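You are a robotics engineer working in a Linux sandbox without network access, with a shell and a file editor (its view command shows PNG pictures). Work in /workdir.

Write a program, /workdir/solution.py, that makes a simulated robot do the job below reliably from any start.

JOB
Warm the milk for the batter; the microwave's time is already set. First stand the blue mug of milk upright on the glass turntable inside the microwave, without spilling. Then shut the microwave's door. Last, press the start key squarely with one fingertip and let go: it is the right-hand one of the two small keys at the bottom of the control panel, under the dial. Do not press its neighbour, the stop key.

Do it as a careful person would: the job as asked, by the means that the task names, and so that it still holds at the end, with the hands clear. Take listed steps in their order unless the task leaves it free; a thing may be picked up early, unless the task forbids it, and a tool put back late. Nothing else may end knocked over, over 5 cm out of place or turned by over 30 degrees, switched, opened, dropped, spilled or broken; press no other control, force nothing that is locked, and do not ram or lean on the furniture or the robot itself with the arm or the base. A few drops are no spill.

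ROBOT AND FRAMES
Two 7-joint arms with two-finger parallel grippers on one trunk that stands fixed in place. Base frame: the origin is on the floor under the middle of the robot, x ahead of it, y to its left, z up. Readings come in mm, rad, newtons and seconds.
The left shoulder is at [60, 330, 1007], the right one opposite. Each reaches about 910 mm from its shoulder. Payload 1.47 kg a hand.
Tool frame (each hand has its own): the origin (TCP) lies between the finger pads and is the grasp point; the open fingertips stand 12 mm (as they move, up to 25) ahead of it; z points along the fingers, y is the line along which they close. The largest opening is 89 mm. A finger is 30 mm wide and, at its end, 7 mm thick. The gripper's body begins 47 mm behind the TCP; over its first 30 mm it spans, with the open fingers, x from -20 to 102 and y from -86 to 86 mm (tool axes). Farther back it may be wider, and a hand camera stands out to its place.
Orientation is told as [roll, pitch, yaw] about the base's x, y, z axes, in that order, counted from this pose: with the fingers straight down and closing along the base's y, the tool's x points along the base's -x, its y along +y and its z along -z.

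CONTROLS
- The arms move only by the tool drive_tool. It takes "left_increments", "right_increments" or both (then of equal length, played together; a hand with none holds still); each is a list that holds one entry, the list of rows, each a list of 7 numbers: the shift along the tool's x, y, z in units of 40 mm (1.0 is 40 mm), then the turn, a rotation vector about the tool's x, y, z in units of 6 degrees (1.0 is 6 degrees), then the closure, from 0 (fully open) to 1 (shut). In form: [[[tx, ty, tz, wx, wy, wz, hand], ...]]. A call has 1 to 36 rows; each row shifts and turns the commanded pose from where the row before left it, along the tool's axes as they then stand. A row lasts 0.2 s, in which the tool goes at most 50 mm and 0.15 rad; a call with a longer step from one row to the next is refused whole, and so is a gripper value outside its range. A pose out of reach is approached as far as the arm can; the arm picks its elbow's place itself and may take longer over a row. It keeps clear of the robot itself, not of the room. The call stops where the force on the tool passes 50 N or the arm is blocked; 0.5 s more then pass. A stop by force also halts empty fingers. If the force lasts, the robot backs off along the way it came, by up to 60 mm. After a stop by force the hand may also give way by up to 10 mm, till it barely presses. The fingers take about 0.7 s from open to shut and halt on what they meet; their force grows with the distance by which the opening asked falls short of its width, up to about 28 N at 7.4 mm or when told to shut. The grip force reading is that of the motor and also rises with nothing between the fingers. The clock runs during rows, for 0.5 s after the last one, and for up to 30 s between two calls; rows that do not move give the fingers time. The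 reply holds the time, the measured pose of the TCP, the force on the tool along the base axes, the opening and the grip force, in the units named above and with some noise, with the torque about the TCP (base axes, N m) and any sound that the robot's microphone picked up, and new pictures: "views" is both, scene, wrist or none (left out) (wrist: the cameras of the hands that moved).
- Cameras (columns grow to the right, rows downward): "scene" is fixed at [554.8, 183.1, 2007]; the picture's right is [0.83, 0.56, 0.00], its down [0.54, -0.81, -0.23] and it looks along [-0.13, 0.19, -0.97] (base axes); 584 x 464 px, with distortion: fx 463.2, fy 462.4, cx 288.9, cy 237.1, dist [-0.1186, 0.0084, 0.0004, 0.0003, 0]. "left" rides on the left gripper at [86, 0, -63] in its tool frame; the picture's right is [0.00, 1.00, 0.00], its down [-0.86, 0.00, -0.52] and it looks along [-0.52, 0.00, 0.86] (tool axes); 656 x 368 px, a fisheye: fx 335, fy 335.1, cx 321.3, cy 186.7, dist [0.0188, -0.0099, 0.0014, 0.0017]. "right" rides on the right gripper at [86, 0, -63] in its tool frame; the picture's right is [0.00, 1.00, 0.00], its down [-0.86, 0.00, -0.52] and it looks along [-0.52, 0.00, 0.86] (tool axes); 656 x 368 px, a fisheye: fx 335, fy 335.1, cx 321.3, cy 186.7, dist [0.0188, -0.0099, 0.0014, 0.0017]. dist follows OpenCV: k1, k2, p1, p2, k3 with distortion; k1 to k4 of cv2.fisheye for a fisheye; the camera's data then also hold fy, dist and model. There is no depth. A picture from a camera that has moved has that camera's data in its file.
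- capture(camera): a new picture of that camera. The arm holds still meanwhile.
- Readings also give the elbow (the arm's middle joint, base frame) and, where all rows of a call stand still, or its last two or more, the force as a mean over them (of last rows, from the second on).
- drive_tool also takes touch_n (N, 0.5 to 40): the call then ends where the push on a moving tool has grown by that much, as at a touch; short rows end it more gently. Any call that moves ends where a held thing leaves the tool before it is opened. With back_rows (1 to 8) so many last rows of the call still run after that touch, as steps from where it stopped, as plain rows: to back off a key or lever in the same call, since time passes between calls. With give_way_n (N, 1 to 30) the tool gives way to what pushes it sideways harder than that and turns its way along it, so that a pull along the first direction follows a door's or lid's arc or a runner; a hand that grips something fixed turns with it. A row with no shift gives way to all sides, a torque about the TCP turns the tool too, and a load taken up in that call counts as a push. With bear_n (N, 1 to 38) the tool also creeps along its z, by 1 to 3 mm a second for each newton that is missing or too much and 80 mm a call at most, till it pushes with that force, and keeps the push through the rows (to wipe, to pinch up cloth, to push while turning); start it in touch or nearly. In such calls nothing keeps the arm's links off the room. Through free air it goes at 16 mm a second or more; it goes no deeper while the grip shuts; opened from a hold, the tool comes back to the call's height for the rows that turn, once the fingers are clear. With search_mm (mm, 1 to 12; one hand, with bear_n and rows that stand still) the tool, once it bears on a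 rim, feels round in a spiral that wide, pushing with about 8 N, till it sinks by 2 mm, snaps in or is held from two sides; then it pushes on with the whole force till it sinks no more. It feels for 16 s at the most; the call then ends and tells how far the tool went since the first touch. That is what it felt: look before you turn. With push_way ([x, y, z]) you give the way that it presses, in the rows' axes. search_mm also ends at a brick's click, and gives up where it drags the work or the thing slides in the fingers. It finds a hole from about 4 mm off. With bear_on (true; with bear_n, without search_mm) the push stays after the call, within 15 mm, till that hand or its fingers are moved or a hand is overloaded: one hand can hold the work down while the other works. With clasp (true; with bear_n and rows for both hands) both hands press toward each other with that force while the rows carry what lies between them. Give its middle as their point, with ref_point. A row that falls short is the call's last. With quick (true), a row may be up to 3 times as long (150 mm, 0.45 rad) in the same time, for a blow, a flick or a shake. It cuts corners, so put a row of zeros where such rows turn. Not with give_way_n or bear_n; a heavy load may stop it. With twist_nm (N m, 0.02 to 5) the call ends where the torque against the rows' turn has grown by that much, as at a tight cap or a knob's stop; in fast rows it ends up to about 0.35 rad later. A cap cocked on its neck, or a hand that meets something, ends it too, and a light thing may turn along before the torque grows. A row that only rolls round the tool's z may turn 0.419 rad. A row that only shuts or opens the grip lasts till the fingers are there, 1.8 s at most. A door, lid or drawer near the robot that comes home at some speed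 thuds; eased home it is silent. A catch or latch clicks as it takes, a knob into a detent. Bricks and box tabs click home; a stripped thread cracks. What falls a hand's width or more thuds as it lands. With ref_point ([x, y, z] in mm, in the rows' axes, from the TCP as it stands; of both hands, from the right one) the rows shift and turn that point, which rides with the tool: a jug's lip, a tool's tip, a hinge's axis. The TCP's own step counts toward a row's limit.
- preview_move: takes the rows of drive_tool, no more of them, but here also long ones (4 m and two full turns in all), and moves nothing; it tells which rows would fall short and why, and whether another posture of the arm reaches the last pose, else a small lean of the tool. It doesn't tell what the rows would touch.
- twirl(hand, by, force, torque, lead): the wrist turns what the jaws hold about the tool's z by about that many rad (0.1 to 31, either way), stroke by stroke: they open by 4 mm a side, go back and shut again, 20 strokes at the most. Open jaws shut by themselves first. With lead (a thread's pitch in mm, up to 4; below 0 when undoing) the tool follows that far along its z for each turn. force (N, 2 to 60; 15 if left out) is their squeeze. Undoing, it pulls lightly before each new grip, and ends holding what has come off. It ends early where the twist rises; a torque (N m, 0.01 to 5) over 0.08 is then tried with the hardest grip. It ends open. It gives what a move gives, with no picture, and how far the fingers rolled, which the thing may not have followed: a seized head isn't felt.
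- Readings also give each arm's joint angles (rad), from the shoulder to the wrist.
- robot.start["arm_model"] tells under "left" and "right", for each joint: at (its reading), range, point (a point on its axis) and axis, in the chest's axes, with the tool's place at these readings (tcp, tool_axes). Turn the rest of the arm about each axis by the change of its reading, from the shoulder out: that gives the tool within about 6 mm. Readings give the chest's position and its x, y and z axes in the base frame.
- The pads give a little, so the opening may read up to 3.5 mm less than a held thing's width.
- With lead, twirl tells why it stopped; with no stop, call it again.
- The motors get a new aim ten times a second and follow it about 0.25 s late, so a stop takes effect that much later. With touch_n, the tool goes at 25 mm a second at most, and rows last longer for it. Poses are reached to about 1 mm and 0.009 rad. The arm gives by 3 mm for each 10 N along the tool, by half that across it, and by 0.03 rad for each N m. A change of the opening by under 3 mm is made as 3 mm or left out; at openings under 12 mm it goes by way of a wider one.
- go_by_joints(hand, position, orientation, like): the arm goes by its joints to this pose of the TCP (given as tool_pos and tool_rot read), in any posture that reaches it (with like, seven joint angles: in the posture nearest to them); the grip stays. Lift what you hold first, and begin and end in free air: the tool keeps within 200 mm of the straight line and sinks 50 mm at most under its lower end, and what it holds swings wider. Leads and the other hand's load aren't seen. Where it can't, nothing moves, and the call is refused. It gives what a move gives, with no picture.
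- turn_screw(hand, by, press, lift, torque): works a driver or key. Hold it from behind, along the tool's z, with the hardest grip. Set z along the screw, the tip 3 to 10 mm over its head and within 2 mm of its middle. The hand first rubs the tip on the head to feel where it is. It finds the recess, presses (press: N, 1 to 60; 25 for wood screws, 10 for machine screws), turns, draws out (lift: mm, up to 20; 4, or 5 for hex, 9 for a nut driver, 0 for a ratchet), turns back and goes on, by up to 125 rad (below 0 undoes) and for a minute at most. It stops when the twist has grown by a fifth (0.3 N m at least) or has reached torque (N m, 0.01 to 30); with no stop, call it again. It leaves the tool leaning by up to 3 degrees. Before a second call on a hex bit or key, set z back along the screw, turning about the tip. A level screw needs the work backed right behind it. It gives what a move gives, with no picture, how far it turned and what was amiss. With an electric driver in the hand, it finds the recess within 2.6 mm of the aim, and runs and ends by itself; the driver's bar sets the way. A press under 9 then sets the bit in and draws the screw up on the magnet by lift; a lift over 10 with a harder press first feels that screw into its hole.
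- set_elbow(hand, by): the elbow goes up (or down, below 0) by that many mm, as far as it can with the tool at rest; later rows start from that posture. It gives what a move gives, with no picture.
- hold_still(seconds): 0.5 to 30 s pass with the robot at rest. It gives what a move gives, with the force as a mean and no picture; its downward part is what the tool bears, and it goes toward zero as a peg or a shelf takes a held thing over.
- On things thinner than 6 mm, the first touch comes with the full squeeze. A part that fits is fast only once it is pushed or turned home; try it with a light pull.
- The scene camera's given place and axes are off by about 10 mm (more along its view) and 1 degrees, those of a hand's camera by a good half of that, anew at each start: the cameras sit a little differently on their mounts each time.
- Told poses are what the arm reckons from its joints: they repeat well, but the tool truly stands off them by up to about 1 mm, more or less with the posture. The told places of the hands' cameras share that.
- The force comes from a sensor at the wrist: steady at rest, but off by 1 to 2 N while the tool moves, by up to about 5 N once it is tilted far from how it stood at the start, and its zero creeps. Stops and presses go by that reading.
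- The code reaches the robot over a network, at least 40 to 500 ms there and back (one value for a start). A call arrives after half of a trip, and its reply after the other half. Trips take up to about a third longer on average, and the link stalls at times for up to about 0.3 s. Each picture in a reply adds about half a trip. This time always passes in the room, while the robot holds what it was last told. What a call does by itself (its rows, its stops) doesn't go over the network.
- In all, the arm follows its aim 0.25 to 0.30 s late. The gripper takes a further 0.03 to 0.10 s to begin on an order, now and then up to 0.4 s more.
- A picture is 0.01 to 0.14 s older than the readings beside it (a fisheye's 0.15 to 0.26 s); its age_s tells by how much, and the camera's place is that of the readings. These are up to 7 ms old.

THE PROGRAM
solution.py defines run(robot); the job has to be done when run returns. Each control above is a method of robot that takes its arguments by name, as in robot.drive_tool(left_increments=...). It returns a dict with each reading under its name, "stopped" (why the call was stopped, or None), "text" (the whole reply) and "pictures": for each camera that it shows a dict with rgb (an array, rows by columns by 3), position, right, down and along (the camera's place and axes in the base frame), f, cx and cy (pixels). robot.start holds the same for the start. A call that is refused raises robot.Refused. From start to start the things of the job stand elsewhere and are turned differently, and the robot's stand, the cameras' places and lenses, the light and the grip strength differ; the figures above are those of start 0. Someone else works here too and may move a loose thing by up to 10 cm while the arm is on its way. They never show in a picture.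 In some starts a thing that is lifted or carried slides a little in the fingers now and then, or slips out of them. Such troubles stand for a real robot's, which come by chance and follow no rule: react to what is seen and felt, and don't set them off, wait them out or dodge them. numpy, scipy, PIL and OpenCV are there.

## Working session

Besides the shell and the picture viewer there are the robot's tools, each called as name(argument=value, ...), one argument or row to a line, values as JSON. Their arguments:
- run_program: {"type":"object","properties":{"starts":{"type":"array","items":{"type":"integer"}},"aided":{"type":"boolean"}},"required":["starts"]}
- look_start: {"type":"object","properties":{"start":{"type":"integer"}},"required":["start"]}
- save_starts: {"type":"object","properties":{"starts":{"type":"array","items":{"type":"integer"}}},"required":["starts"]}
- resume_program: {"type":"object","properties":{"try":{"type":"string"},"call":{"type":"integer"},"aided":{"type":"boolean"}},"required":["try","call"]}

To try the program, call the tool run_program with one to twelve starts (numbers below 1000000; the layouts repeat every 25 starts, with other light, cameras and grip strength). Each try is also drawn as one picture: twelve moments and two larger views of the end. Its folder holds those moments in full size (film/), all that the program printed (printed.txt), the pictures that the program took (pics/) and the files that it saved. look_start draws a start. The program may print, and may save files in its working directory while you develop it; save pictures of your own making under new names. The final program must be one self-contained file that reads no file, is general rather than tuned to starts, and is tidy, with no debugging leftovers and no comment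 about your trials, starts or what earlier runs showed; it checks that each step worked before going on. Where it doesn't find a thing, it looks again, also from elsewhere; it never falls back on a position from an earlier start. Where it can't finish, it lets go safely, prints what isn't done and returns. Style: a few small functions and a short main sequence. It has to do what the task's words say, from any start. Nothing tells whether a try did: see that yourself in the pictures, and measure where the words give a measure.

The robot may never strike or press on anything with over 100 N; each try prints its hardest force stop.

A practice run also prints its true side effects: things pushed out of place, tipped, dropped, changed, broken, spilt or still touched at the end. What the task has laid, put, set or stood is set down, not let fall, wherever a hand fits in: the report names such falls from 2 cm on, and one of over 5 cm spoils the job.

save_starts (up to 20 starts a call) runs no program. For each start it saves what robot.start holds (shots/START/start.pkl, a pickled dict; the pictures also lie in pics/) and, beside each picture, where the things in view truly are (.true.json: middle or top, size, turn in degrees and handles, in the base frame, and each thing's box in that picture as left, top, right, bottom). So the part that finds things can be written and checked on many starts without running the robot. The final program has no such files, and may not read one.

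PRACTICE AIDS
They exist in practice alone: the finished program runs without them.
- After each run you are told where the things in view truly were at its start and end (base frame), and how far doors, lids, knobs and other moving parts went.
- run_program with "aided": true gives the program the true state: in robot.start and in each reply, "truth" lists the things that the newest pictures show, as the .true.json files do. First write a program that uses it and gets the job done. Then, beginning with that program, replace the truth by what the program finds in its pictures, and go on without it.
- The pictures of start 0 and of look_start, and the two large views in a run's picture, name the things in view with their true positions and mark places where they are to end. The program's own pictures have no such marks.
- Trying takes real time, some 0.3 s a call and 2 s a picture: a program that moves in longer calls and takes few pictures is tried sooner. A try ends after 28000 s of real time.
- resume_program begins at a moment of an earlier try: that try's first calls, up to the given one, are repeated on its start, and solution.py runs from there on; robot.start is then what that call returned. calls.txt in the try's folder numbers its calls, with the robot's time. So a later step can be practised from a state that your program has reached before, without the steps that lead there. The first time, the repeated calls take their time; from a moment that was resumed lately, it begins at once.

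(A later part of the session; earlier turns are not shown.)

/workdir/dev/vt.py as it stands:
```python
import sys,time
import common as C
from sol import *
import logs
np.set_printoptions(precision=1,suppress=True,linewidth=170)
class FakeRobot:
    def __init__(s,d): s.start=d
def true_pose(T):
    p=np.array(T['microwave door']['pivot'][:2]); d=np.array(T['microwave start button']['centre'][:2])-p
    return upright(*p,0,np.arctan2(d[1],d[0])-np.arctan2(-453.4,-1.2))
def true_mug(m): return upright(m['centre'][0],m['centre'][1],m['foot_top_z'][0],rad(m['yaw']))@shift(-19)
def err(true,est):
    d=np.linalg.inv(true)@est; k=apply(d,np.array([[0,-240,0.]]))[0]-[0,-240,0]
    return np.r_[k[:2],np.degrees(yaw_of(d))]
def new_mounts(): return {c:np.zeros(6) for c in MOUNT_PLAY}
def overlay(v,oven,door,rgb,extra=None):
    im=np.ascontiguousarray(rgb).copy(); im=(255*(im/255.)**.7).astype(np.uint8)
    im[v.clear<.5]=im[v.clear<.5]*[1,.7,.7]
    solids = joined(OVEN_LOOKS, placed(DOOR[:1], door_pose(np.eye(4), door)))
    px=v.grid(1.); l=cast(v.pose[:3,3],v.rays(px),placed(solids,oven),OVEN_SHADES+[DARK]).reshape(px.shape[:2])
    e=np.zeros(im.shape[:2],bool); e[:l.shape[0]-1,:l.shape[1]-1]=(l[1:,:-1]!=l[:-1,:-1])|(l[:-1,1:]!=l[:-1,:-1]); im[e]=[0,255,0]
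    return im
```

run_program(
  starts=[1,2,3,5,6,7,8,9,11,12,14,24],
  aided=true,
)

```text
start 1: the program ran to its end; ended at 339 s after 134 calls; force stops 0; side effects: none; picture: runs/014_start1/film.png
truly, at the start (base frame, mm): mug middle [223.0, -683.0, 957.0], turned 20.0 degrees; microwave plate top [708.0, -636.0, 962.0], turned -142.0 degrees; microwave door middle [639.0, -204.0, 1061.0], turned to 100.0 degrees (shut 0.0, open 100.0); microwave start button middle [383.0, -641.0, 959.0], slid to -0.0 (shut 0.0, open 2.0); microwave stop button middle [418.0, -614.0, 959.0], slid to -0.0 (shut 0.0, open 2.0); stand mixer beater middle [245.0, -901.0, 1036.0], turned to -0.0 degrees (shut 0.0, open 180.0); mixer bowl middle [231.0, -913.0, 1026.0], turned -142.0 degrees; stand mixer head middle [295.0, -965.0, 1196.0], turned to -0.0 degrees (shut 0.0, open 50.0); microwave time dial middle [395.0, -621.0, 1067.0], turned to 30.0 degrees (shut 0.0, open 330.0); stand mixer speed dial middle [284.0, -1068.0, 1198.0], turned to 0.0 degrees (shut 0.0, open 120.0); stand mixer middle [288.0, -956.0, 1022.0], turned -142.0 degrees
truly, at the end (base frame, mm): mug middle [681.0, -632.0, 1009.0], turned 7.0 degrees; microwave plate top [708.0, -636.0, 962.0], turned -107.0 degrees; microwave door middle [603.0, -489.0, 1061.0], turned to -0.0 degrees (shut 0.0, open 100.0); microwave start button middle [383.0, -641.0, 959.0], slid to -0.0 (shut 0.0, open 2.0); microwave stop button middle [418.0, -614.0, 959.0], slid to -0.0 (shut 0.0, open 2.0); microwave time dial middle [395.0, -621.0, 1067.0], turned to 30.0 degrees (shut 0.0, open 330.0); stand mixer beater middle [245.0, -901.0, 1036.0], turned to -0.0 degrees (shut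 0.0, open 180.0); mixer bowl middle [231.0, -913.0, 1026.0], turned -142.0 degrees; stand mixer head middle [295.0, -965.0, 1196.0], turned to -0.0 degrees (shut 0.0, open 50.0)
truly, parts that move: microwave door turns from 0 (shut) to 100 (open) degrees: 100 at the start, -0 to 100 on the way, -0 at the end; microwave start button slides from 0 (shut) to 2 (open) mm: -0 at the start, -0 to 1.9 on the way, -0 at the end; microwave stop button slides from 0 (shut) to 2 (open) mm: -0 at the start, -0 to -0 on the way, -0 at the end; stand mixer beater turns from 0 (shut) to 180 (open) degrees: -0 at the start, -0 to -0 on the way, -0 at the end; stand mixer head turns from 0 (shut) to 50 (open) degrees: -0 at the start, -0 to -0 on the way, -0 at the end; microwave time dial turns from 0 (shut) to 330 (open) degrees: 30 at the start, 30 to 30 on the way, 30 at the end; stand mixer speed dial turns from 0 (shut) to 120 (open) degrees: 0 at the start, 0 to 0 on the way, 0 at the end; top kitchen unit drawer slides from 0 (shut) to 475 (open) mm: 0 at the start, 0 to 0 on the way, 0 at the end

start 2: the program ran to its end; ended at 449 s after 163 calls; force stops 0; side effects: none; picture: runs/014_start2/film.png
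truly, at the start (base frame, mm): mug middle [638.0, 106.0, 957.0], turned -170.0 degrees; microwave plate top [869.0, 304.0, 962.0], turned -83.0 degrees; microwave door middle [465.0, 471.0, 1061.0], turned to 100.0 degrees (shut 0.0, open 100.0); microwave start button middle [704.0, 24.0, 959.0], slid to -0.0 (shut 0.0, open 2.0); microwave stop button middle [699.0, 68.0, 959.0], slid to -0.0 (shut 0.0, open 2.0); microwave time dial middle [693.0, 45.0, 1067.0], turned to 30.0 degrees (shut 0.0, open 330.0)
truly, at the end (base frame, mm): mug middle [886.0, 312.0, 1009.0], turned 48.0 degrees; microwave door middle [689.0, 291.0, 1061.0], turned to -0.0 degrees (shut 0.0, open 100.0); microwave start button middle [704.0, 24.0, 959.0], slid to -0.0 (shut 0.0, open 2.0); microwave stop button middle [699.0, 68.0, 959.0], slid to -0.0 (shut 0.0, open 2.0); microwave time dial middle [693.0, 45.0, 1067.0], turned to 30.0 degrees (shut 0.0, open 330.0); stand mixer beater middle [854.0, -229.0, 1036.0], turned to -0.0 degrees (shut 0.0, open 180.0); mixer bowl middle [856.0, -247.0, 1026.0], turned -83.0 degrees; microwave turntable middle [869.0, 304.0, 958.0], turned to 389.7 degrees (shut 0.0, open 90.0)
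truly, parts that move: microwave door turns from 0 (shut) to 100 (open) degrees: 100 at the start, -0 to 100 on the way, -0 at the end; microwave start button slides from 0 (shut) to 2 (open) mm: -0 at the start, -0 to 1.6 on the way, -0 at the end; microwave stop button slides from 0 (shut) to 2 (open) mm: -0 at the start, -0 to -0 on the way, -0 at the end; microwave time dial turns from 0 (shut) to 330 (open) degrees: 30 at the start, 30 to 30 on the way, 30 at the end; microwave turntable turns from 0 (shut) to 90 (open) degrees: 0 at the start, 0 to 389.7 on the way, 389.7 at the end; stand mixer beater turns from 0 (shut) to 180 (open) degrees: -0 at the start, -0 to -0 on the way, -0 at the end; stand mixer head turns from 0 (shut) to 50 (open) degrees: -0 at the start, -0 to -0 on the way, -0 at the end; top kitchen unit drawer slides from 0 (shut) to 475 (open) mm: 0 at the start, 0 to 0 on the way, 0 at the end

start 3: the program ran to its end; ended at 406 s after 164 calls; force stops 0; side effects: none; picture: runs/014_start3/film.png
truly, at the start (base frame, mm): mug middle [726.0, -357.0, 957.0], turned -72.0 degrees; microwave plate top [951.0, 144.0, 962.0], turned -86.0 degrees; microwave door middle [557.0, 332.0, 1061.0], turned to 100.0 degrees (shut 0.0, open 100.0); microwave start button middle [772.0, -126.0, 959.0], slid to -0.0 (shut 0.0, open 2.0)
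truly, at the end (base frame, mm): mug middle [686.0, 77.0, 957.0], turned -30.0 degrees; microwave plate top [951.0, 144.0, 962.0], turned -86.0 degrees; microwave door middle [557.0, 332.0, 1061.0], turned to 100.0 degrees (shut 0.0, open 100.0); microwave start button middle [772.0, -126.0, 959.0], slid to -0.0 (shut 0.0, open 2.0); microwave stop button middle [769.0, -82.0, 959.0], slid to -0.0 (shut 0.0, open 2.0); microwave time dial middle [761.0, -105.0, 1067.0], turned to 30.0 degrees (shut 0.0, open 330.0); microwave turntable middle [951.0, 144.0, 958.0], turned to 0.0 degrees (shut 0.0, open 90.0)
truly, parts that move: microwave door turns from 0 (shut) to 100 (open) degrees: 100 at the start, 100 to 100 on the way, 100 at the end; microwave start button slides from 0 (shut) to 2 (open) mm: -0 at the start, -0 to -0 on the way, -0 at the end; microwave time dial turns from 0 (shut) to 330 (open) degrees: 30 at the start, 30 to 30 on the way, 30 at the end; microwave stop button slides from 0 (shut) to 2 (open) mm: -0 at the start, -0 to -0 on the way, -0 at the end; stand mixer beater turns from 0 (shut) to 180 (open) degrees: -0 at the start, -0 to -0 on the way, -0 at the end; stand mixer head turns from 0 (shut) to 50 (open) degrees: -0 at the start, -0 to -0 on the way, -0 at the end; stand mixer speed dial turns from 0 (shut) to 120 (open) degrees: 0 at the start, 0 to 0 on the way, 0 at the end; top kitchen unit drawer slides from 0 (shut) to 475 (open) mm: 0 at the start, 0 to 0 on the way, 0 at the end
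Not done: standing the mug on the turntable, shutting the door, pressing the start key; the mug was not seen standing.

start 5: the program ran to its end; ended at 390 s after 147 calls; force stops 0; side effects: none; picture: runs/014_start5/film.png
truly, at the start (base frame, mm): mug middle [259.0, -761.0, 957.0], turned 66.0 degrees; microwave plate top [818.0, -545.0, 962.0], turned -134.0 degrees; microwave door middle [690.0, -127.0, 1061.0], turned to 100.0 degrees (shut 0.0, open 100.0); microwave start button middle [497.0, -595.0, 959.0], slid to -0.0 (shut 0.0, open 2.0); microwave stop button middle [527.0, -564.0, 959.0], slid to -0.0 (shut 0.0, open 2.0); microwave time dial middle [506.0, -573.0, 1067.0], turned to 30.0 degrees (shut 0.0, open 330.0)
truly, at the end (base frame, mm): mug middle [829.0, -526.0, 1009.0], turned 54.0 degrees; microwave plate top [818.0, -545.0, 962.0], turned -99.0 degrees; microwave door middle [693.0, -414.0, 1061.0], turned to -0.0 degrees (shut 0.0, open 100.0); microwave start button middle [497.0, -595.0, 959.0], slid to -0.0 (shut 0.0, open 2.0); microwave stop button middle [527.0, -564.0, 959.0], slid to -0.0 (shut 0.0, open 2.0); microwave time dial middle [506.0, -573.0, 1067.0], turned to 30.0 degrees (shut 0.0, open 330.0); stand mixer beater middle [396.0, -872.0, 1036.0], turned to -0.0 degrees (shut 0.0, open 180.0); mixer bowl middle [384.0, -885.0, 1026.0], turned -134.0 degrees; microwave turntable middle [818.0, -545.0, 958.0], turned to 394.7 degrees (shut 0.0, open 90.0)
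truly, parts that move: microwave door turns from 0 (shut) to 100 (open) degrees: 100 at the start, -0 to 100 on the way, -0 at the end; microwave start button slides from 0 (shut) to 2 (open) mm: -0 at the start, -0 to 2 on the way, -0 at the end; microwave stop button slides from 0 (shut) to 2 (open) mm: -0 at the start, -0 to -0 on the way, -0 at the end; microwave time dial turns from 0 (shut) to 330 (open) degrees: 30 at the start, 30 to 30 on the way, 30 at the end; stand mixer head turns from 0 (shut) to 50 (open) degrees: -0 at the start, -0 to -0 on the way, -0 at the end; stand mixer beater turns from 0 (shut) to 180 (open) degrees: -0 at the start, -0 to -0 on the way, -0 at the end; stand mixer speed dial turns from 0 (shut) to 120 (open) degrees: 0 at the start, 0 to 0 on the way, 0 at the end; top kitchen unit drawer slides from 0 (shut) to 475 (open) mm: 0 at the start, 0 to 0 on the way, 0 at the end

start 6: the program ran to its end; ended at 423 s after 144 calls; force stops 0; side effects: none; picture: runs/014_start6/film.png
truly, at the start (base frame, mm): mug middle [219.0, -792.0, 957.0], turned -138.0 degrees; microwave plate top [784.0, -607.0, 962.0], turned -138.0 degrees; microwave door middle [687.0, -180.0, 1061.0], turned to 100.0 degrees (shut 0.0, open 100.0); microwave start button middle [461.0, -634.0, 959.0], slid to -0.0 (shut 0.0, open 2.0); microwave stop button middle [493.0, -604.0, 959.0], slid to -0.0 (shut 0.0, open 2.0); microwave time dial middle [471.0, -612.0, 1067.0], turned to 30.0 degrees (shut 0.0, open 330.0); stand mixer beater middle [340.0, -902.0, 1036.0], turned to -0.0 degrees (shut 0.0, open 180.0)
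truly, at the end (base frame, mm): mug middle [787.0, -604.0, 1009.0], turned 11.0 degrees; microwave plate top [784.0, -607.0, 962.0], turned -46.0 degrees; microwave door middle [669.0, -467.0, 1061.0], turned to -0.0 degrees (shut 0.0, open 100.0); microwave start button middle [461.0, -634.0, 959.0], slid to -0.0 (shut 0.0, open 2.0); microwave stop button middle [493.0, -604.0, 959.0], slid to -0.0 (shut 0.0, open 2.0); microwave time dial middle [471.0, -612.0, 1067.0], turned to 30.0 degrees (shut 0.0, open 330.0); stand mixer beater middle [340.0, -902.0, 1036.0], turned to -0.0 degrees (shut 0.0, open 180.0); mixer bowl middle [327.0, -915.0, 1026.0], turned -138.0 degrees; stand mixer head middle [395.0, -962.0, 1196.0], turned to -0.0 degrees (shut 0.0, open 50.0); microwave turntable middle [784.0, -607.0, 958.0], turned to 451.7 degrees (shut 0.0, open 90.0)
truly, parts that move: microwave door turns from 0 (shut) to 100 (open) degrees: 100 at the start, -0 to 100 on the way, -0 at the end; microwave start button slides from 0 (shut) to 2 (open) mm: -0 at the start, -0 to 2 on the way, -0 at the end; microwave stop button slides from 0 (shut) to 2 (open) mm: -0 at the start, -0 to -0 on the way, -0 at the end; microwave time dial turns from 0 (shut) to 330 (open) degrees: 30 at the start, 30 to 30 on the way, 30 at the end; stand mixer beater turns from 0 (shut) to 180 (open) degrees: -0 at the start, -0 to -0 on the way, -0 at the end; stand mixer head turns from 0 (shut) to 50 (open) degrees: -0 at the start, -0 to -0 on the way, -0 at the end; stand mixer speed dial turns from 0 (shut) to 120 (open) degrees: 0 at the start, 0 to 0 on the way, 0 at the end; top kitchen unit drawer slides from 0 (shut) to 475 (open) mm: 0 at the start, 0 to 0 on the way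, 0 at the end

start 7: the program ran to its end; ended at 443 s after 163 calls; force stops 0; side effects: none; picture: runs/014_start7/film.png
truly, at the start (base frame, mm): mug middle [701.0, -237.0, 957.0], turned 167.0 degrees; microwave plate top [956.0, 196.0, 962.0], turned -87.0 degrees; microwave door middle [563.0, 388.0, 1061.0], turned to 100.0 degrees (shut 0.0, open 100.0); microwave start button middle [775.0, -73.0, 959.0], slid to -0.0 (shut 0.0, open 2.0); microwave stop button middle [772.0, -29.0, 959.0], slid to -0.0 (shut 0.0, open 2.0)
truly, at the end (base frame, mm): mug middle [959.0, 190.0, 1009.0], turned -13.0 degrees; microwave door middle [775.0, 194.0, 1061.0], turned to -0.0 degrees (shut 0.0, open 100.0); microwave start button middle [775.0, -73.0, 959.0], slid to -0.0 (shut 0.0, open 2.0); microwave stop button middle [772.0, -29.0, 959.0], slid to -0.0 (shut 0.0, open 2.0); microwave time dial middle [764.0, -51.0, 1067.0], turned to 30.0 degrees (shut 0.0, open 330.0); stand mixer beater middle [909.0, -335.0, 1036.0], turned to -0.0 degrees (shut 0.0, open 180.0); mixer bowl middle [910.0, -353.0, 1026.0], turned -87.0 degrees; stand mixer head middle [989.0, -330.0, 1196.0], turned to -0.0 degrees (shut 0.0, open 50.0)
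truly, parts that move: microwave door turns from 0 (shut) to 100 (open) degrees: 100 at the start, -0 to 100 on the way, -0 at the end; microwave start button slides from 0 (shut) to 2 (open) mm: -0 at the start, -0 to 1.8 on the way, -0 at the end; microwave stop button slides from 0 (shut) to 2 (open) mm: -0 at the start, -0 to -0 on the way, -0 at the end; microwave time dial turns from 0 (shut) to 330 (open) degrees: 30 at the start, 30 to 30 on the way, 30 at the end; stand mixer beater turns from 0 (shut) to 180 (open) degrees: -0 at the start, -0 to -0 on the way, -0 at the end; stand mixer head turns from 0 (shut) to 50 (open) degrees: -0 at the start, -0 to -0 on the way, -0 at the end; top kitchen unit drawer slides from 0 (shut) to 475 (open) mm: 0 at the start, 0 to 0 on the way, 0 at the end; second kitchen unit drawer slides from 0 (shut) to 475 (open) mm: 0 at the start, 0 to 0 on the way, 0 at the end

start 8: the program ran to its end; ended at 315 s after 126 calls; force stops 0; side effects: none; picture: runs/014_start8/film.png
truly, at the start (base frame, mm): mug middle [428.0, -541.0, 957.0], turned 48.0 degrees; microwave plate top [769.0, -631.0, 962.0], turned -138.0 degrees; microwave door middle [672.0, -205.0, 1061.0], turned to 100.0 degrees (shut 0.0, open 100.0); microwave start button middle [445.0, -658.0, 959.0], slid to -0.0 (shut 0.0, open 2.0); microwave stop button middle [478.0, -629.0, 959.0], slid to -0.0 (shut 0.0, open 2.0); microwave time dial middle [455.0, -637.0, 1067.0], turned to 30.0 degrees (shut 0.0, open 330.0)
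truly, at the end (base frame, mm): mug middle [784.0, -626.0, 1009.0], turned 14.0 degrees; microwave plate top [769.0, -631.0, 962.0], turned -132.0 degrees; microwave door middle [654.0, -492.0, 1061.0], turned to -0.0 degrees (shut 0.0, open 100.0); microwave start button middle [445.0, -658.0, 959.0], slid to -0.0 (shut 0.0, open 2.0); microwave stop button middle [478.0, -629.0, 959.0], slid to -0.0 (shut 0.0, open 2.0); microwave time dial middle [455.0, -637.0, 1067.0], turned to 30.0 degrees (shut 0.0, open 330.0); stand mixer beater middle [325.0, -927.0, 1036.0], turned to -0.0 degrees (shut 0.0, open 180.0); mixer bowl middle [311.0, -939.0, 1026.0], turned -138.0 degrees; microwave turntable middle [769.0, -631.0, 958.0], turned to 366.3 degrees (shut 0.0, open 90.0)
truly, parts that move: microwave door turns from 0 (shut) to 100 (open) degrees: 100 at the start, -0 to 100 on the way, -0 at the end; microwave start button slides from 0 (shut) to 2 (open) mm: -0 at the start, -0 to 1.5 on the way, -0 at the end; microwave stop button slides from 0 (shut) to 2 (open) mm: -0 at the start, -0 to -0 on the way, -0 at the end; microwave time dial turns from 0 (shut) to 330 (open) degrees: 30 at the start, 30 to 30 on the way, 30 at the end; stand mixer beater turns from 0 (shut) to 180 (open) degrees: -0 at the start, -0 to -0 on the way, -0 at the end; stand mixer head turns from 0 (shut) to 50 (open) degrees: -0 at the start, -0 to -0 on the way, -0 at the end; top kitchen unit drawer slides from 0 (shut) to 475 (open) mm: 0 at the start, 0 to 0 on the way, 0 at the end; second kitchen unit drawer slides from 0 (shut) to 475 (open) mm: 0 at the start, 0 to 0 on the way, 0 at the end

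start 9: the program ran to its end; ended at 388 s after 155 calls; force stops 0; side effects: none; picture: runs/014_start9/film.png
truly, at the start (base frame, mm): mug middle [678.0, -393.0, 957.0], turned -14.0 degrees; microwave plate top [929.0, 151.0, 962.0], turned -89.0 degrees; microwave door middle [543.0, 357.0, 1061.0], turned to 100.0 degrees (shut 0.0, open 100.0); microwave start button middle [738.0, -111.0, 959.0], slid to -0.0 (shut 0.0, open 2.0); microwave stop button middle [737.0, -67.0, 959.0], slid to -0.0 (shut 0.0, open 2.0)
truly, at the end (base frame, mm): mug middle [941.0, 155.0, 1009.0], turned 12.0 degrees; microwave door middle [748.0, 156.0, 1061.0], turned to -0.0 degrees (shut 0.0, open 100.0); microwave start button middle [738.0, -111.0, 959.0], slid to -0.0 (shut 0.0, open 2.0); microwave stop button middle [737.0, -67.0, 959.0], slid to -0.0 (shut 0.0, open 2.0); microwave time dial middle [728.0, -89.0, 1067.0], turned to 30.0 degrees (shut 0.0, open 330.0); stand mixer beater middle [862.0, -378.0, 1036.0], turned to -0.0 degrees (shut 0.0, open 180.0); mixer bowl middle [862.0, -396.0, 1026.0], turned -89.0 degrees
truly, parts that move: microwave door turns from 0 (shut) to 100 (open) degrees: 100 at the start, -0 to 100 on the way, -0 at the end; microwave start button slides from 0 (shut) to 2 (open) mm: -0 at the start, -0 to 1.5 on the way, -0 at the end; microwave stop button slides from 0 (shut) to 2 (open) mm: -0 at the start, -0 to -0 on the way, -0 at the end; microwave time dial turns from 0 (shut) to 330 (open) degrees: 30 at the start, 30 to 30 on the way, 30 at the end; stand mixer beater turns from 0 (shut) to 180 (open) degrees: -0 at the start, -0 to -0 on the way, -0 at the end; stand mixer head turns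 from 0 (shut) to 50 (open) degrees: -0 at the start, -0 to -0 on the way, -0 at the end; top kitchen unit drawer slides from 0 (shut) to 475 (open) mm: 0 at the start, 0 to 0 on the way, 0 at the end; stand mixer speed dial turns from 0 (shut) to 120 (open) degrees: 0 at the start, 0 to 0 on the way, 0 at the end
Not done: pressing the start key; the key clicked, but the clock was not seen to run.

start 11: the program ran to its end; ended at 286 s after 114 calls; force stops 0; side effects: none; picture: runs/014_start11/film.png
truly, at the start (base frame, mm): mug middle [565.0, -11.0, 957.0], turned 91.0 degrees; microwave plate top [817.0, 148.0, 962.0], turned -93.0 degrees; microwave door middle [447.0, 381.0, 1061.0], turned to 100.0 degrees (shut 0.0, open 100.0); microwave start button middle [607.0, -100.0, 959.0], slid to -0.0 (shut 0.0, open 2.0); microwave stop button middle [610.0, -56.0, 959.0], slid to -0.0 (shut 0.0, open 2.0); microwave time dial middle [600.0, -78.0, 1067.0], turned to 30.0 degrees (shut 0.0, open 330.0)
truly, at the end (base frame, mm): mug middle [805.0, 147.0, 1009.0], turned 94.0 degrees; microwave door middle [637.0, 166.0, 1061.0], turned to -0.0 degrees (shut 0.0, open 100.0); microwave start button middle [607.0, -100.0, 959.0], slid to -0.0 (shut 0.0, open 2.0); microwave stop button middle [610.0, -56.0, 959.0], slid to -0.0 (shut 0.0, open 2.0); microwave time dial middle [600.0, -78.0, 1067.0], turned to 30.0 degrees (shut 0.0, open 330.0); stand mixer beater middle [712.0, -375.0, 1036.0], turned to -0.0 degrees (shut 0.0, open 180.0); mixer bowl middle [711.0, -393.0, 1026.0], turned -93.0 degrees; microwave turntable middle [817.0, 148.0, 958.0], turned to 375.8 degrees (shut 0.0, open 90.0); stand mixer head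 middle [793.0, -379.0, 1196.0], turned to -0.0 degrees (shut 0.0, open 50.0)
truly, parts that move: microwave door turns from 0 (shut) to 100 (open) degrees: 100 at the start, -0 to 100 on the way, -0 at the end; microwave start button slides from 0 (shut) to 2 (open) mm: -0 at the start, -0 to 1.7 on the way, -0 at the end; microwave stop button slides from 0 (shut) to 2 (open) mm: -0 at the start, -0 to -0 on the way, -0 at the end; microwave time dial turns from 0 (shut) to 330 (open) degrees: 30 at the start, 30 to 30 on the way, 30 at the end; stand mixer head turns from 0 (shut) to 50 (open) degrees: -0 at the start, -0 to -0 on the way, -0 at the end; microwave turntable turns from 0 (shut) to 90 (open) degrees: 0 at the start, 0 to 375.8 on the way, 375.8 at the end; stand mixer beater turns from 0 (shut) to 180 (open) degrees: -0 at the start, -0 to -0 on the way, -0 at the end; top kitchen unit drawer slides from 0 (shut) to 475 (open) mm: 0 at the start, 0 to 0 on the way, 0 at the end

start 12: the program ran to its end; ended at 349 s after 127 calls; force stops 0; side effects: none; picture: runs/014_start12/film.png
truly, at the start (base frame, mm): mug middle [506.0, -306.0, 957.0], turned 54.0 degrees; microwave plate top [898.0, -272.0, 962.0], turned -128.0 degrees; microwave door middle [732.0, 133.0, 1061.0], turned to 100.0 degrees (shut 0.0, open 100.0); microwave start button middle [584.0, -352.0, 959.0], slid to -0.0 (shut 0.0, open 2.0); microwave stop button middle [611.0, -318.0, 959.0], slid to -0.0 (shut 0.0, open 2.0); microwave time dial middle [590.0, -329.0, 1067.0], turned to 30.0 degrees (shut 0.0, open 330.0)
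truly, at the end (base frame, mm): mug middle [903.0, -247.0, 1009.0], turned 55.0 degrees; microwave door middle [762.0, -153.0, 1061.0], turned to -0.0 degrees (shut 0.0, open 100.0); microwave start button middle [584.0, -352.0, 959.0], slid to -0.0 (shut 0.0, open 2.0); microwave stop button middle [611.0, -318.0, 959.0], slid to -0.0 (shut 0.0, open 2.0); microwave time dial middle [590.0, -329.0, 1067.0], turned to 30.0 degrees (shut 0.0, open 330.0); stand mixer beater middle [510.0, -637.0, 1036.0], turned to -0.0 degrees (shut 0.0, open 180.0); mixer bowl middle [498.0, -651.0, 1026.0], turned -128.0 degrees; stand mixer head middle [573.0, -687.0, 1196.0], turned to -0.0 degrees (shut 0.0, open 50.0)
truly, parts that move: microwave door turns from 0 (shut) to 100 (open) degrees: 100 at the start, -0 to 100 on the way, -0 at the end; microwave start button slides from 0 (shut) to 2 (open) mm: -0 at the start, -0 to 1.6 on the way, -0 at the end; microwave stop button slides from 0 (shut) to 2 (open) mm: -0 at the start, -0 to -0 on the way, -0 at the end; microwave time dial turns from 0 (shut) to 330 (open) degrees: 30 at the start, 30 to 30 on the way, 30 at the end; stand mixer beater turns from 0 (shut) to 180 (open) degrees: -0 at the start, -0 to -0 on the way, -0 at the end; stand mixer head turns from 0 (shut) to 50 (open) degrees: -0 at the start, -0 to -0 on the way, -0 at the end; top kitchen unit drawer slides from 0 (shut) to 475 (open) mm: 0 at the start, 0 to 0 on the way, 0 at the end; microwave turntable turns from 0 (shut) to 90 (open) degrees: 0 at the start, 0 to 173.9 on the way, 173.9 at the end

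start 14: the program ran to its end; ended at 367 s after 141 calls; force stops 0; side effects: none; picture: runs/014_start14/film.png
truly, at the start (base frame, mm): mug middle [408.0, -545.0, 957.0], turned 116.0 degrees; microwave plate top [714.0, -636.0, 962.0], turned -141.0 degrees; microwave door middle [637.0, -206.0, 1061.0], turned to 100.0 degrees (shut 0.0, open 100.0); microwave start button middle [389.0, -648.0, 959.0], slid to -0.0 (shut 0.0, open 2.0); microwave stop button middle [423.0, -620.0, 959.0], slid to -0.0 (shut 0.0, open 2.0); microwave time dial middle [401.0, -627.0, 1067.0], turned to 30.0 degrees (shut 0.0, open 330.0)
truly, at the end (base frame, mm): mug middle [738.0, -636.0, 1009.0], turned -16.0 degrees; microwave plate top [714.0, -636.0, 962.0], turned -124.0 degrees; microwave door middle [606.0, -491.0, 1061.0], turned to -0.0 degrees (shut 0.0, open 100.0); microwave start button middle [389.0, -648.0, 959.0], slid to -0.0 (shut 0.0, open 2.0); microwave stop button middle [423.0, -620.0, 959.0], slid to -0.0 (shut 0.0, open 2.0); microwave time dial middle [401.0, -627.0, 1067.0], turned to 30.0 degrees (shut 0.0, open 330.0); stand mixer beater middle [256.0, -911.0, 1036.0], turned to -0.0 degrees (shut 0.0, open 180.0); mixer bowl middle [242.0, -922.0, 1026.0], turned -141.0 degrees; stand mixer head middle [308.0, -973.0, 1196.0], turned to -0.0 degrees (shut 0.0, open 50.0); microwave turntable middle [714.0, -636.0, 958.0], turned to 376.5 degrees (shut 0.0, open 90.0)
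truly, parts that move: microwave door turns from 0 (shut) to 100 (open) degrees: 100 at the start, -0 to 100 on the way, -0 at the end; microwave start button slides from 0 (shut) to 2 (open) mm: -0 at the start, -0 to 1.8 on the way, -0 at the end; microwave stop button slides from 0 (shut) to 2 (open) mm: -0 at the start, -0 to -0 on the way, -0 at the end; microwave time dial turns from 0 (shut) to 330 (open) degrees: 30 at the start, 30 to 30 on the way, 30 at the end; microwave turntable turns from 0 (shut) to 90 (open) degrees: 0 at the start, 0 to 376.5 on the way, 376.5 at the end; stand mixer beater turns from 0 (shut) to 180 (open) degrees: -0 at the start, -0 to -0 on the way, -0 at the end; stand mixer head turns from 0 (shut) to 50 (open) degrees: -0 at the start, -0 to -0 on the way, -0 at the end; top kitchen unit drawer slides from 0 (shut) to 475 (open) mm: 0 at the start, 0 to 0 on the way, 0 at the end

start 24: the program ran to its end; ended at 438 s after 169 calls; force stops 0; side effects: none; picture: runs/014_start24/film.png
truly, at the start (base frame, mm): mug middle [444.0, -344.0, 957.0], turned 6.0 degrees; microwave plate top [696.0, 214.0, 962.0], turned -89.0 degrees; microwave door middle [311.0, 421.0, 1061.0], turned to 100.0 degrees (shut 0.0, open 100.0); microwave start button middle [504.0, -48.0, 959.0], slid to -0.0 (shut 0.0, open 2.0); microwave stop button middle [503.0, -4.0, 959.0], slid to -0.0 (shut 0.0, open 2.0); microwave time dial middle [495.0, -26.0, 1067.0], turned to 30.0 degrees (shut 0.0, open 330.0); stand mixer beater middle [627.0, -315.0, 1036.0], turned to -0.0 degrees (shut 0.0, open 180.0); mixer bowl middle [628.0, -333.0, 1026.0], turned -89.0 degrees; stand mixer head middle [708.0, -313.0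, 1196.0], turned to -0.0 degrees (shut 0.0, open 50.0)
truly, at the end (base frame, mm): mug middle [694.0, 225.0, 1009.0], turned 126.0 degrees; microwave plate top [696.0, 214.0, 962.0], turned -32.0 degrees; microwave door middle [515.0, 219.0, 1061.0], turned to -0.0 degrees (shut 0.0, open 100.0); microwave start button middle [504.0, -48.0, 959.0], slid to -0.0 (shut 0.0, open 2.0); microwave stop button middle [503.0, -4.0, 959.0], slid to -0.0 (shut 0.0, open 2.0); microwave time dial middle [495.0, -26.0, 1067.0], turned to 30.0 degrees (shut 0.0, open 330.0); stand mixer beater middle [627.0, -315.0, 1036.0], turned to -0.0 degrees (shut 0.0, open 180.0); mixer bowl middle [628.0, -333.0, 1026.0], turned -89.0 degrees
truly, parts that move: microwave door turns from 0 (shut) to 100 (open) degrees: 100 at the start, -0 to 100 on the way, -0 at the end; microwave start button slides from 0 (shut) to 2 (open) mm: -0 at the start, -0 to 1.8 on the way, -0 at the end; microwave stop button slides from 0 (shut) to 2 (open) mm: -0 at the start, -0 to -0 on the way, -0 at the end; microwave time dial turns from 0 (shut) to 330 (open) degrees: 30 at the start, 30 to 30 on the way, 30 at the end; stand mixer beater turns from 0 (shut) to 180 (open) degrees: -0 at the start, -0 to -0 on the way, -0 at the end; stand mixer head turns from 0 (shut) to 50 (open) degrees: -0 at the start, -0 to -0 on the way, -0 at the end; stand mixer speed dial turns from 0 (shut) to 120 (open) degrees: 0 at the start, 0 to 0 on the way, 0 at the end; top kitchen unit drawer slides from 0 (shut) to 475 (open) mm: 0 at the start, 0 to 0 on the way, 0 at the end
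```

```bash
cd /workdir; cat runs/014_start3/trace.txt; echo ------; cat runs/014_start9/trace.txt; echo -----; grep -H "display_patch\|end cpu" runs/014_*/trace.txt
```

```text
0 0s find_oven [ -1.2 -16.7   0.3] door 100.0
13 33s see scene 0.88 [ -3.  -14.    0.3]
23 53s see right 0.98 [0.2 0.3 0.3]
23 53s search_mug 0.42
23 53s search_mug 1.46
23 53s guess_mug True [   1.9   -2.8    0.  -159.4]
30 72s see right 0.84 [0.4 0.3 0.2]
30 72s search_mug 1.71
30 72s inspect_mug True [-0.2 -0.7  0.   0.2]
30 72s choose None
30 72s choose None
30 72s plan_carry right 0.92 {'pitch': 1.0, 'roll': 0.0, 'depth': 18.47, 'heading': -1.04, 'last_heading': -0.3, 'x': -89.15, 'y': -235.22}
37 97s see right 0.98 [0.6 0.1 0.2]
37 97s aim_at_mug True [-0.3 -0.3  0.   0.2]
49 128s carry True gap 79.2 load 3.8
51 134s set_down z 909.9
56 145s see right 0.97 [ 0.8 -0.3  0.1]
56 145s search_mug 1.66
56 145s inspect_mug True [ 0.9 -1.1  0.  -0.3]
56 145s plan_carry left 2.39 {'pitch': 0.12, 'roll': 0.0, 'depth': 31.67, 'heading': -0.18, 'last_heading': 0.01, 'x': 170.93, 'y': -185.56}
75 193s see left 0.75 [-0.   0.6  0.2]
77 198s see scene 0.89 [-0.1  0.6  0.2]
77 198s search_mug 0.99
77 198s search_mug 0.79
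77 198s guess_mug True [ 11.4 -11.5   0.   16.7]
77 198s aim_at_mug False [ 11.4 -11.5   0.   16.7]
84 215s see left 0.79 [ 0.9 -0.1  0.1]
84 215s search_mug 1.07
84 215s inspect_mug False [ 11.4 -11.5   0.   16.7]
86 220s see scene 0.88 [ 0.9 -0.1  0.1]
86 220s search_mug 0.79
86 220s guess_mug True [ 4.6  2.1  0.  -5.6]
90 228s see left 0.76 [1.1 0.  0.1]
90 228s search_mug 1.07
90 228s inspect_mug False [ 4.6  2.1  0.  -5.6]
96 242s see left 0.78 [1.  0.7 0.1]
96 242s search_mug 1.03
96 242s guess_mug True [-0.3 -8.4  0.   2. ]
100 252s see left 0.76 [1.2 0.6 0.1]
100 252s search_mug 1.08
100 252s inspect_mug False [-0.3 -8.4  0.   2. ]
117 289s see left 0.72 [1.4 0.5 0. ]
117 289s search_mug 1.17
117 289s guess_mug True [ 5.5 11.9  0.   2.9]
125 307s see left 0.78 [1.6 0.6 0. ]
125 307s search_mug 1.07
125 307s inspect_mug False [ 5.5 11.9  0.   2.9]
130 321s see left 0.68 [1.6 0.3 0. ]
130 321s search_mug 1.15
130 321s guess_mug True [4.7 1.2 0.  2. ]
136 336s see left 0.79 [1.8 0.2 0. ]
136 336s search_mug 1.08
136 336s inspect_mug False [4.7 1.2 0.  2. ]
155 379s see right 0.85 [1.8 0.2 0. ]
155 379s search_mug 0.48
155 379s guess_mug True [177.3 -16.4   0.  -92. ]
164 405s see right 0.75 [ 1.3 -0.   0. ]
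164 405s search_mug 0.50
164 405s inspect_mug False [177.3 -16.4   0.  -92. ]
164 405s end cpu 104
------
0 0s find_oven [-3.7 -3.9  0.4] door 101.0
15 32s see scene 0.95 [-3.7 -4.   0.4]
23 48s see left 0.96 [ 1.4 -3.   0.2]
23 48s search_mug 0.80
23 48s search_mug 1.18
23 48s guess_mug True [ 3.9 -4.4  0.  -4.1]
35 78s see right 0.73 [ 1.2 -5.8  0. ]
35 78s search_mug 1.68
35 78s inspect_mug True [1.3 1.7 0.  2.8]
35 78s choose None
35 78s choose None
35 78s plan_carry right 0.86 {'pitch': 0.87, 'roll': 0.0, 'depth': 18.59, 'heading': -0.06, 'last_heading': 0.51, 'x': -74.97, 'y': -211.57}
40 98s see right 0.69 [ 1.1 -6.6  0. ]
40 98s aim_at_mug True [0.6 0.1 0.  2.8]
52 129s carry True gap 79.2 load 4.1
54 134s set_down z 910.5
61 146s see right 0.99 [ 1.1 -0.8  0.1]
61 146s search_mug 1.67
61 146s inspect_mug True [ 1.   0.7  0.  -1. ]
61 146s plan_carry left 2.31 {'pitch': 0.24, 'roll': 0.0, 'depth': 29.72, 'heading': 0.16, 'last_heading': 0.13, 'x': 187.89, 'y': -194.35}
79 192s see left 0.97 [ 0.9 -0.8  0.1]
79 192s aim_at_mug True [ 0.2  1.   0.  -1. ]
90 212s slide_of -1.1 0.4 0.66
94 217s slide_of -0.2 1.7 0.61
95 223s carry True gap 78.7 load 4.3
97 228s set_down z 963.2
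102 246s see left 0.97 [ 0.8 -0.9  0.1]
102 246s search_mug 1.05
102 246s inspect_mug True [-4.3  0.7  0.  -0.6]
116 290s push_door False 45 -> 44.5
127 325s drive ['heard: click']
129 330s push_home True 4.5
132 334s push_door True 0 -> 0.0
146 361s see left 0.87 [ 0.7 -0.7  0.1]
149 369s see left 1.00 [ 0.7 -0.5  0.1]
151 379s drive ['heard: click']
155 388s display_patch 0.945
155 388s press_key False
155 388s end cpu 59
-----
runs/014_start1/trace.txt:134 339s display_patch 0.864
runs/014_start1/trace.txt:134 339s end cpu 50
runs/014_start11/trace.txt:114 286s display_patch 0.850
runs/014_start11/trace.txt:114 286s end cpu 40
runs/014_start12/trace.txt:127 348s display_patch 0.883
runs/014_start12/trace.txt:127 348s end cpu 39
runs/014_start14/trace.txt:141 367s display_patch 0.853
runs/014_start14/trace.txt:141 367s end cpu 49
runs/014_start2/trace.txt:163 448s display_patch 0.860
runs/014_start2/trace.txt:163 448s end cpu 53
runs/014_start24/trace.txt:169 438s display_patch 0.846
runs/014_start24/trace.txt:169 438s end cpu 56
runs/014_start3/trace.txt:164 405s end cpu 104
runs/014_start5/trace.txt:147 390s display_patch 0.863
runs/014_start5/trace.txt:147 390s end cpu 41
runs/014_start6/trace.txt:144 422s display_patch 0.714
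runs/014_start6/trace.txt:144 422s end cpu 39
runs/014_start7/trace.txt:163 443s display_patch 0.855
runs/014_start7/trace.txt:163 443s end cpu 53
runs/014_start8/trace.txt:126 314s display_patch 0.865
runs/014_start8/trace.txt:126 314s end cpu 38
runs/014_start9/trace.txt:155 388s display_patch 0.945
runs/014_start9/trace.txt:155 388s end cpu 59
```

```bash
cd /workdir; cat dev/v8.py; cat dev/v2.py | head -40; OMP_NUM_THREADS=1 python dev/v8.py 014_start3 56 75 84 90 125 77
```

```text
from v2 import *
run=sys.argv[1]; idx=list(map(int,sys.argv[2:])); ims=[]
for i,tag,c,p,rig,T in sequence(run):
    if i in idx: ims.append(logs.label(p['rgb'],'%d %s door %s'%(i,c,T.get('microwave door',{}).get('now'))))
logs.mont(ims,3)
from vt import *
def sequence(run):
    L=logs.log(run); rig=Rig(FakeRobot(L[0][3])); T={}
    for i,(m,tag,k,rep) in enumerate(L):
        if 't' in rep: rig.note(rep)
        for t in rep.get('truth',[]): T[t['name']]=t
        for c,p in rep.get('pictures',{}).items(): yield i,tag,c,p,rig,T
if __name__=='__main__':
  for run in [logs.RUNS[int(a)] for a in sys.argv[1:]]:
    M=new_mounts(); V=[]; o=None; print(run); rims=[]
    for i,tag,c,p,rig,T in sequence(run):
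        v=View(c,p,rig,M); door=rad(T['microwave door']['now']) if 'microwave door' in T else DOOR_OPEN
        if i==0:
            V.append(v)
            if len(V)==3:
                o,d=search_oven(V); tr=true_pose(T)
                for v in V: v.screens=screens(o,d,None)
                o,sh=fit_oven(V,o,M,(25,14,8,5,3)); print('   start',err(tr,o),np.round(sh,2).tolist())
            continue
        out=''; tm=true_mug(T['mug']); v.screens=screens(o,door,tm)
        if tag in('rest','survey','mugtop','pregrasp','inside','shut','prekey'):
            V.append(v); t=time.time(); o,sh=fit_oven(V,o,M,(12,7,4,3)); out='oven %s %.2f'%(err(tr,o),sh[-1])
        if tag in('rest','mugtop','pregrasp','inside'):
            m,q=search_mug(v,o,tag=='inside') if tag!='pregrasp' else refine_mug(v,tm@shift(2,2),0); out+=' mug %s yaw %.0f q %.2f'%(m[:2,3]-tm[:2,3],np.degrees(wrap(yaw_of(m)-yaw_of(tm))),q)
        if tag in('held','lifted','front','hover') and rig.pose(c)[2,2]>-.5:
            a,b,q=slide_of(v,tm,rig.pose(c)); rims.append('%.1f/%.0f/%.2f'%(a,np.degrees(b),q))
        if out: print('  ',i,tag,c[0],out,flush=True)
    print('   rims',*rims)
```

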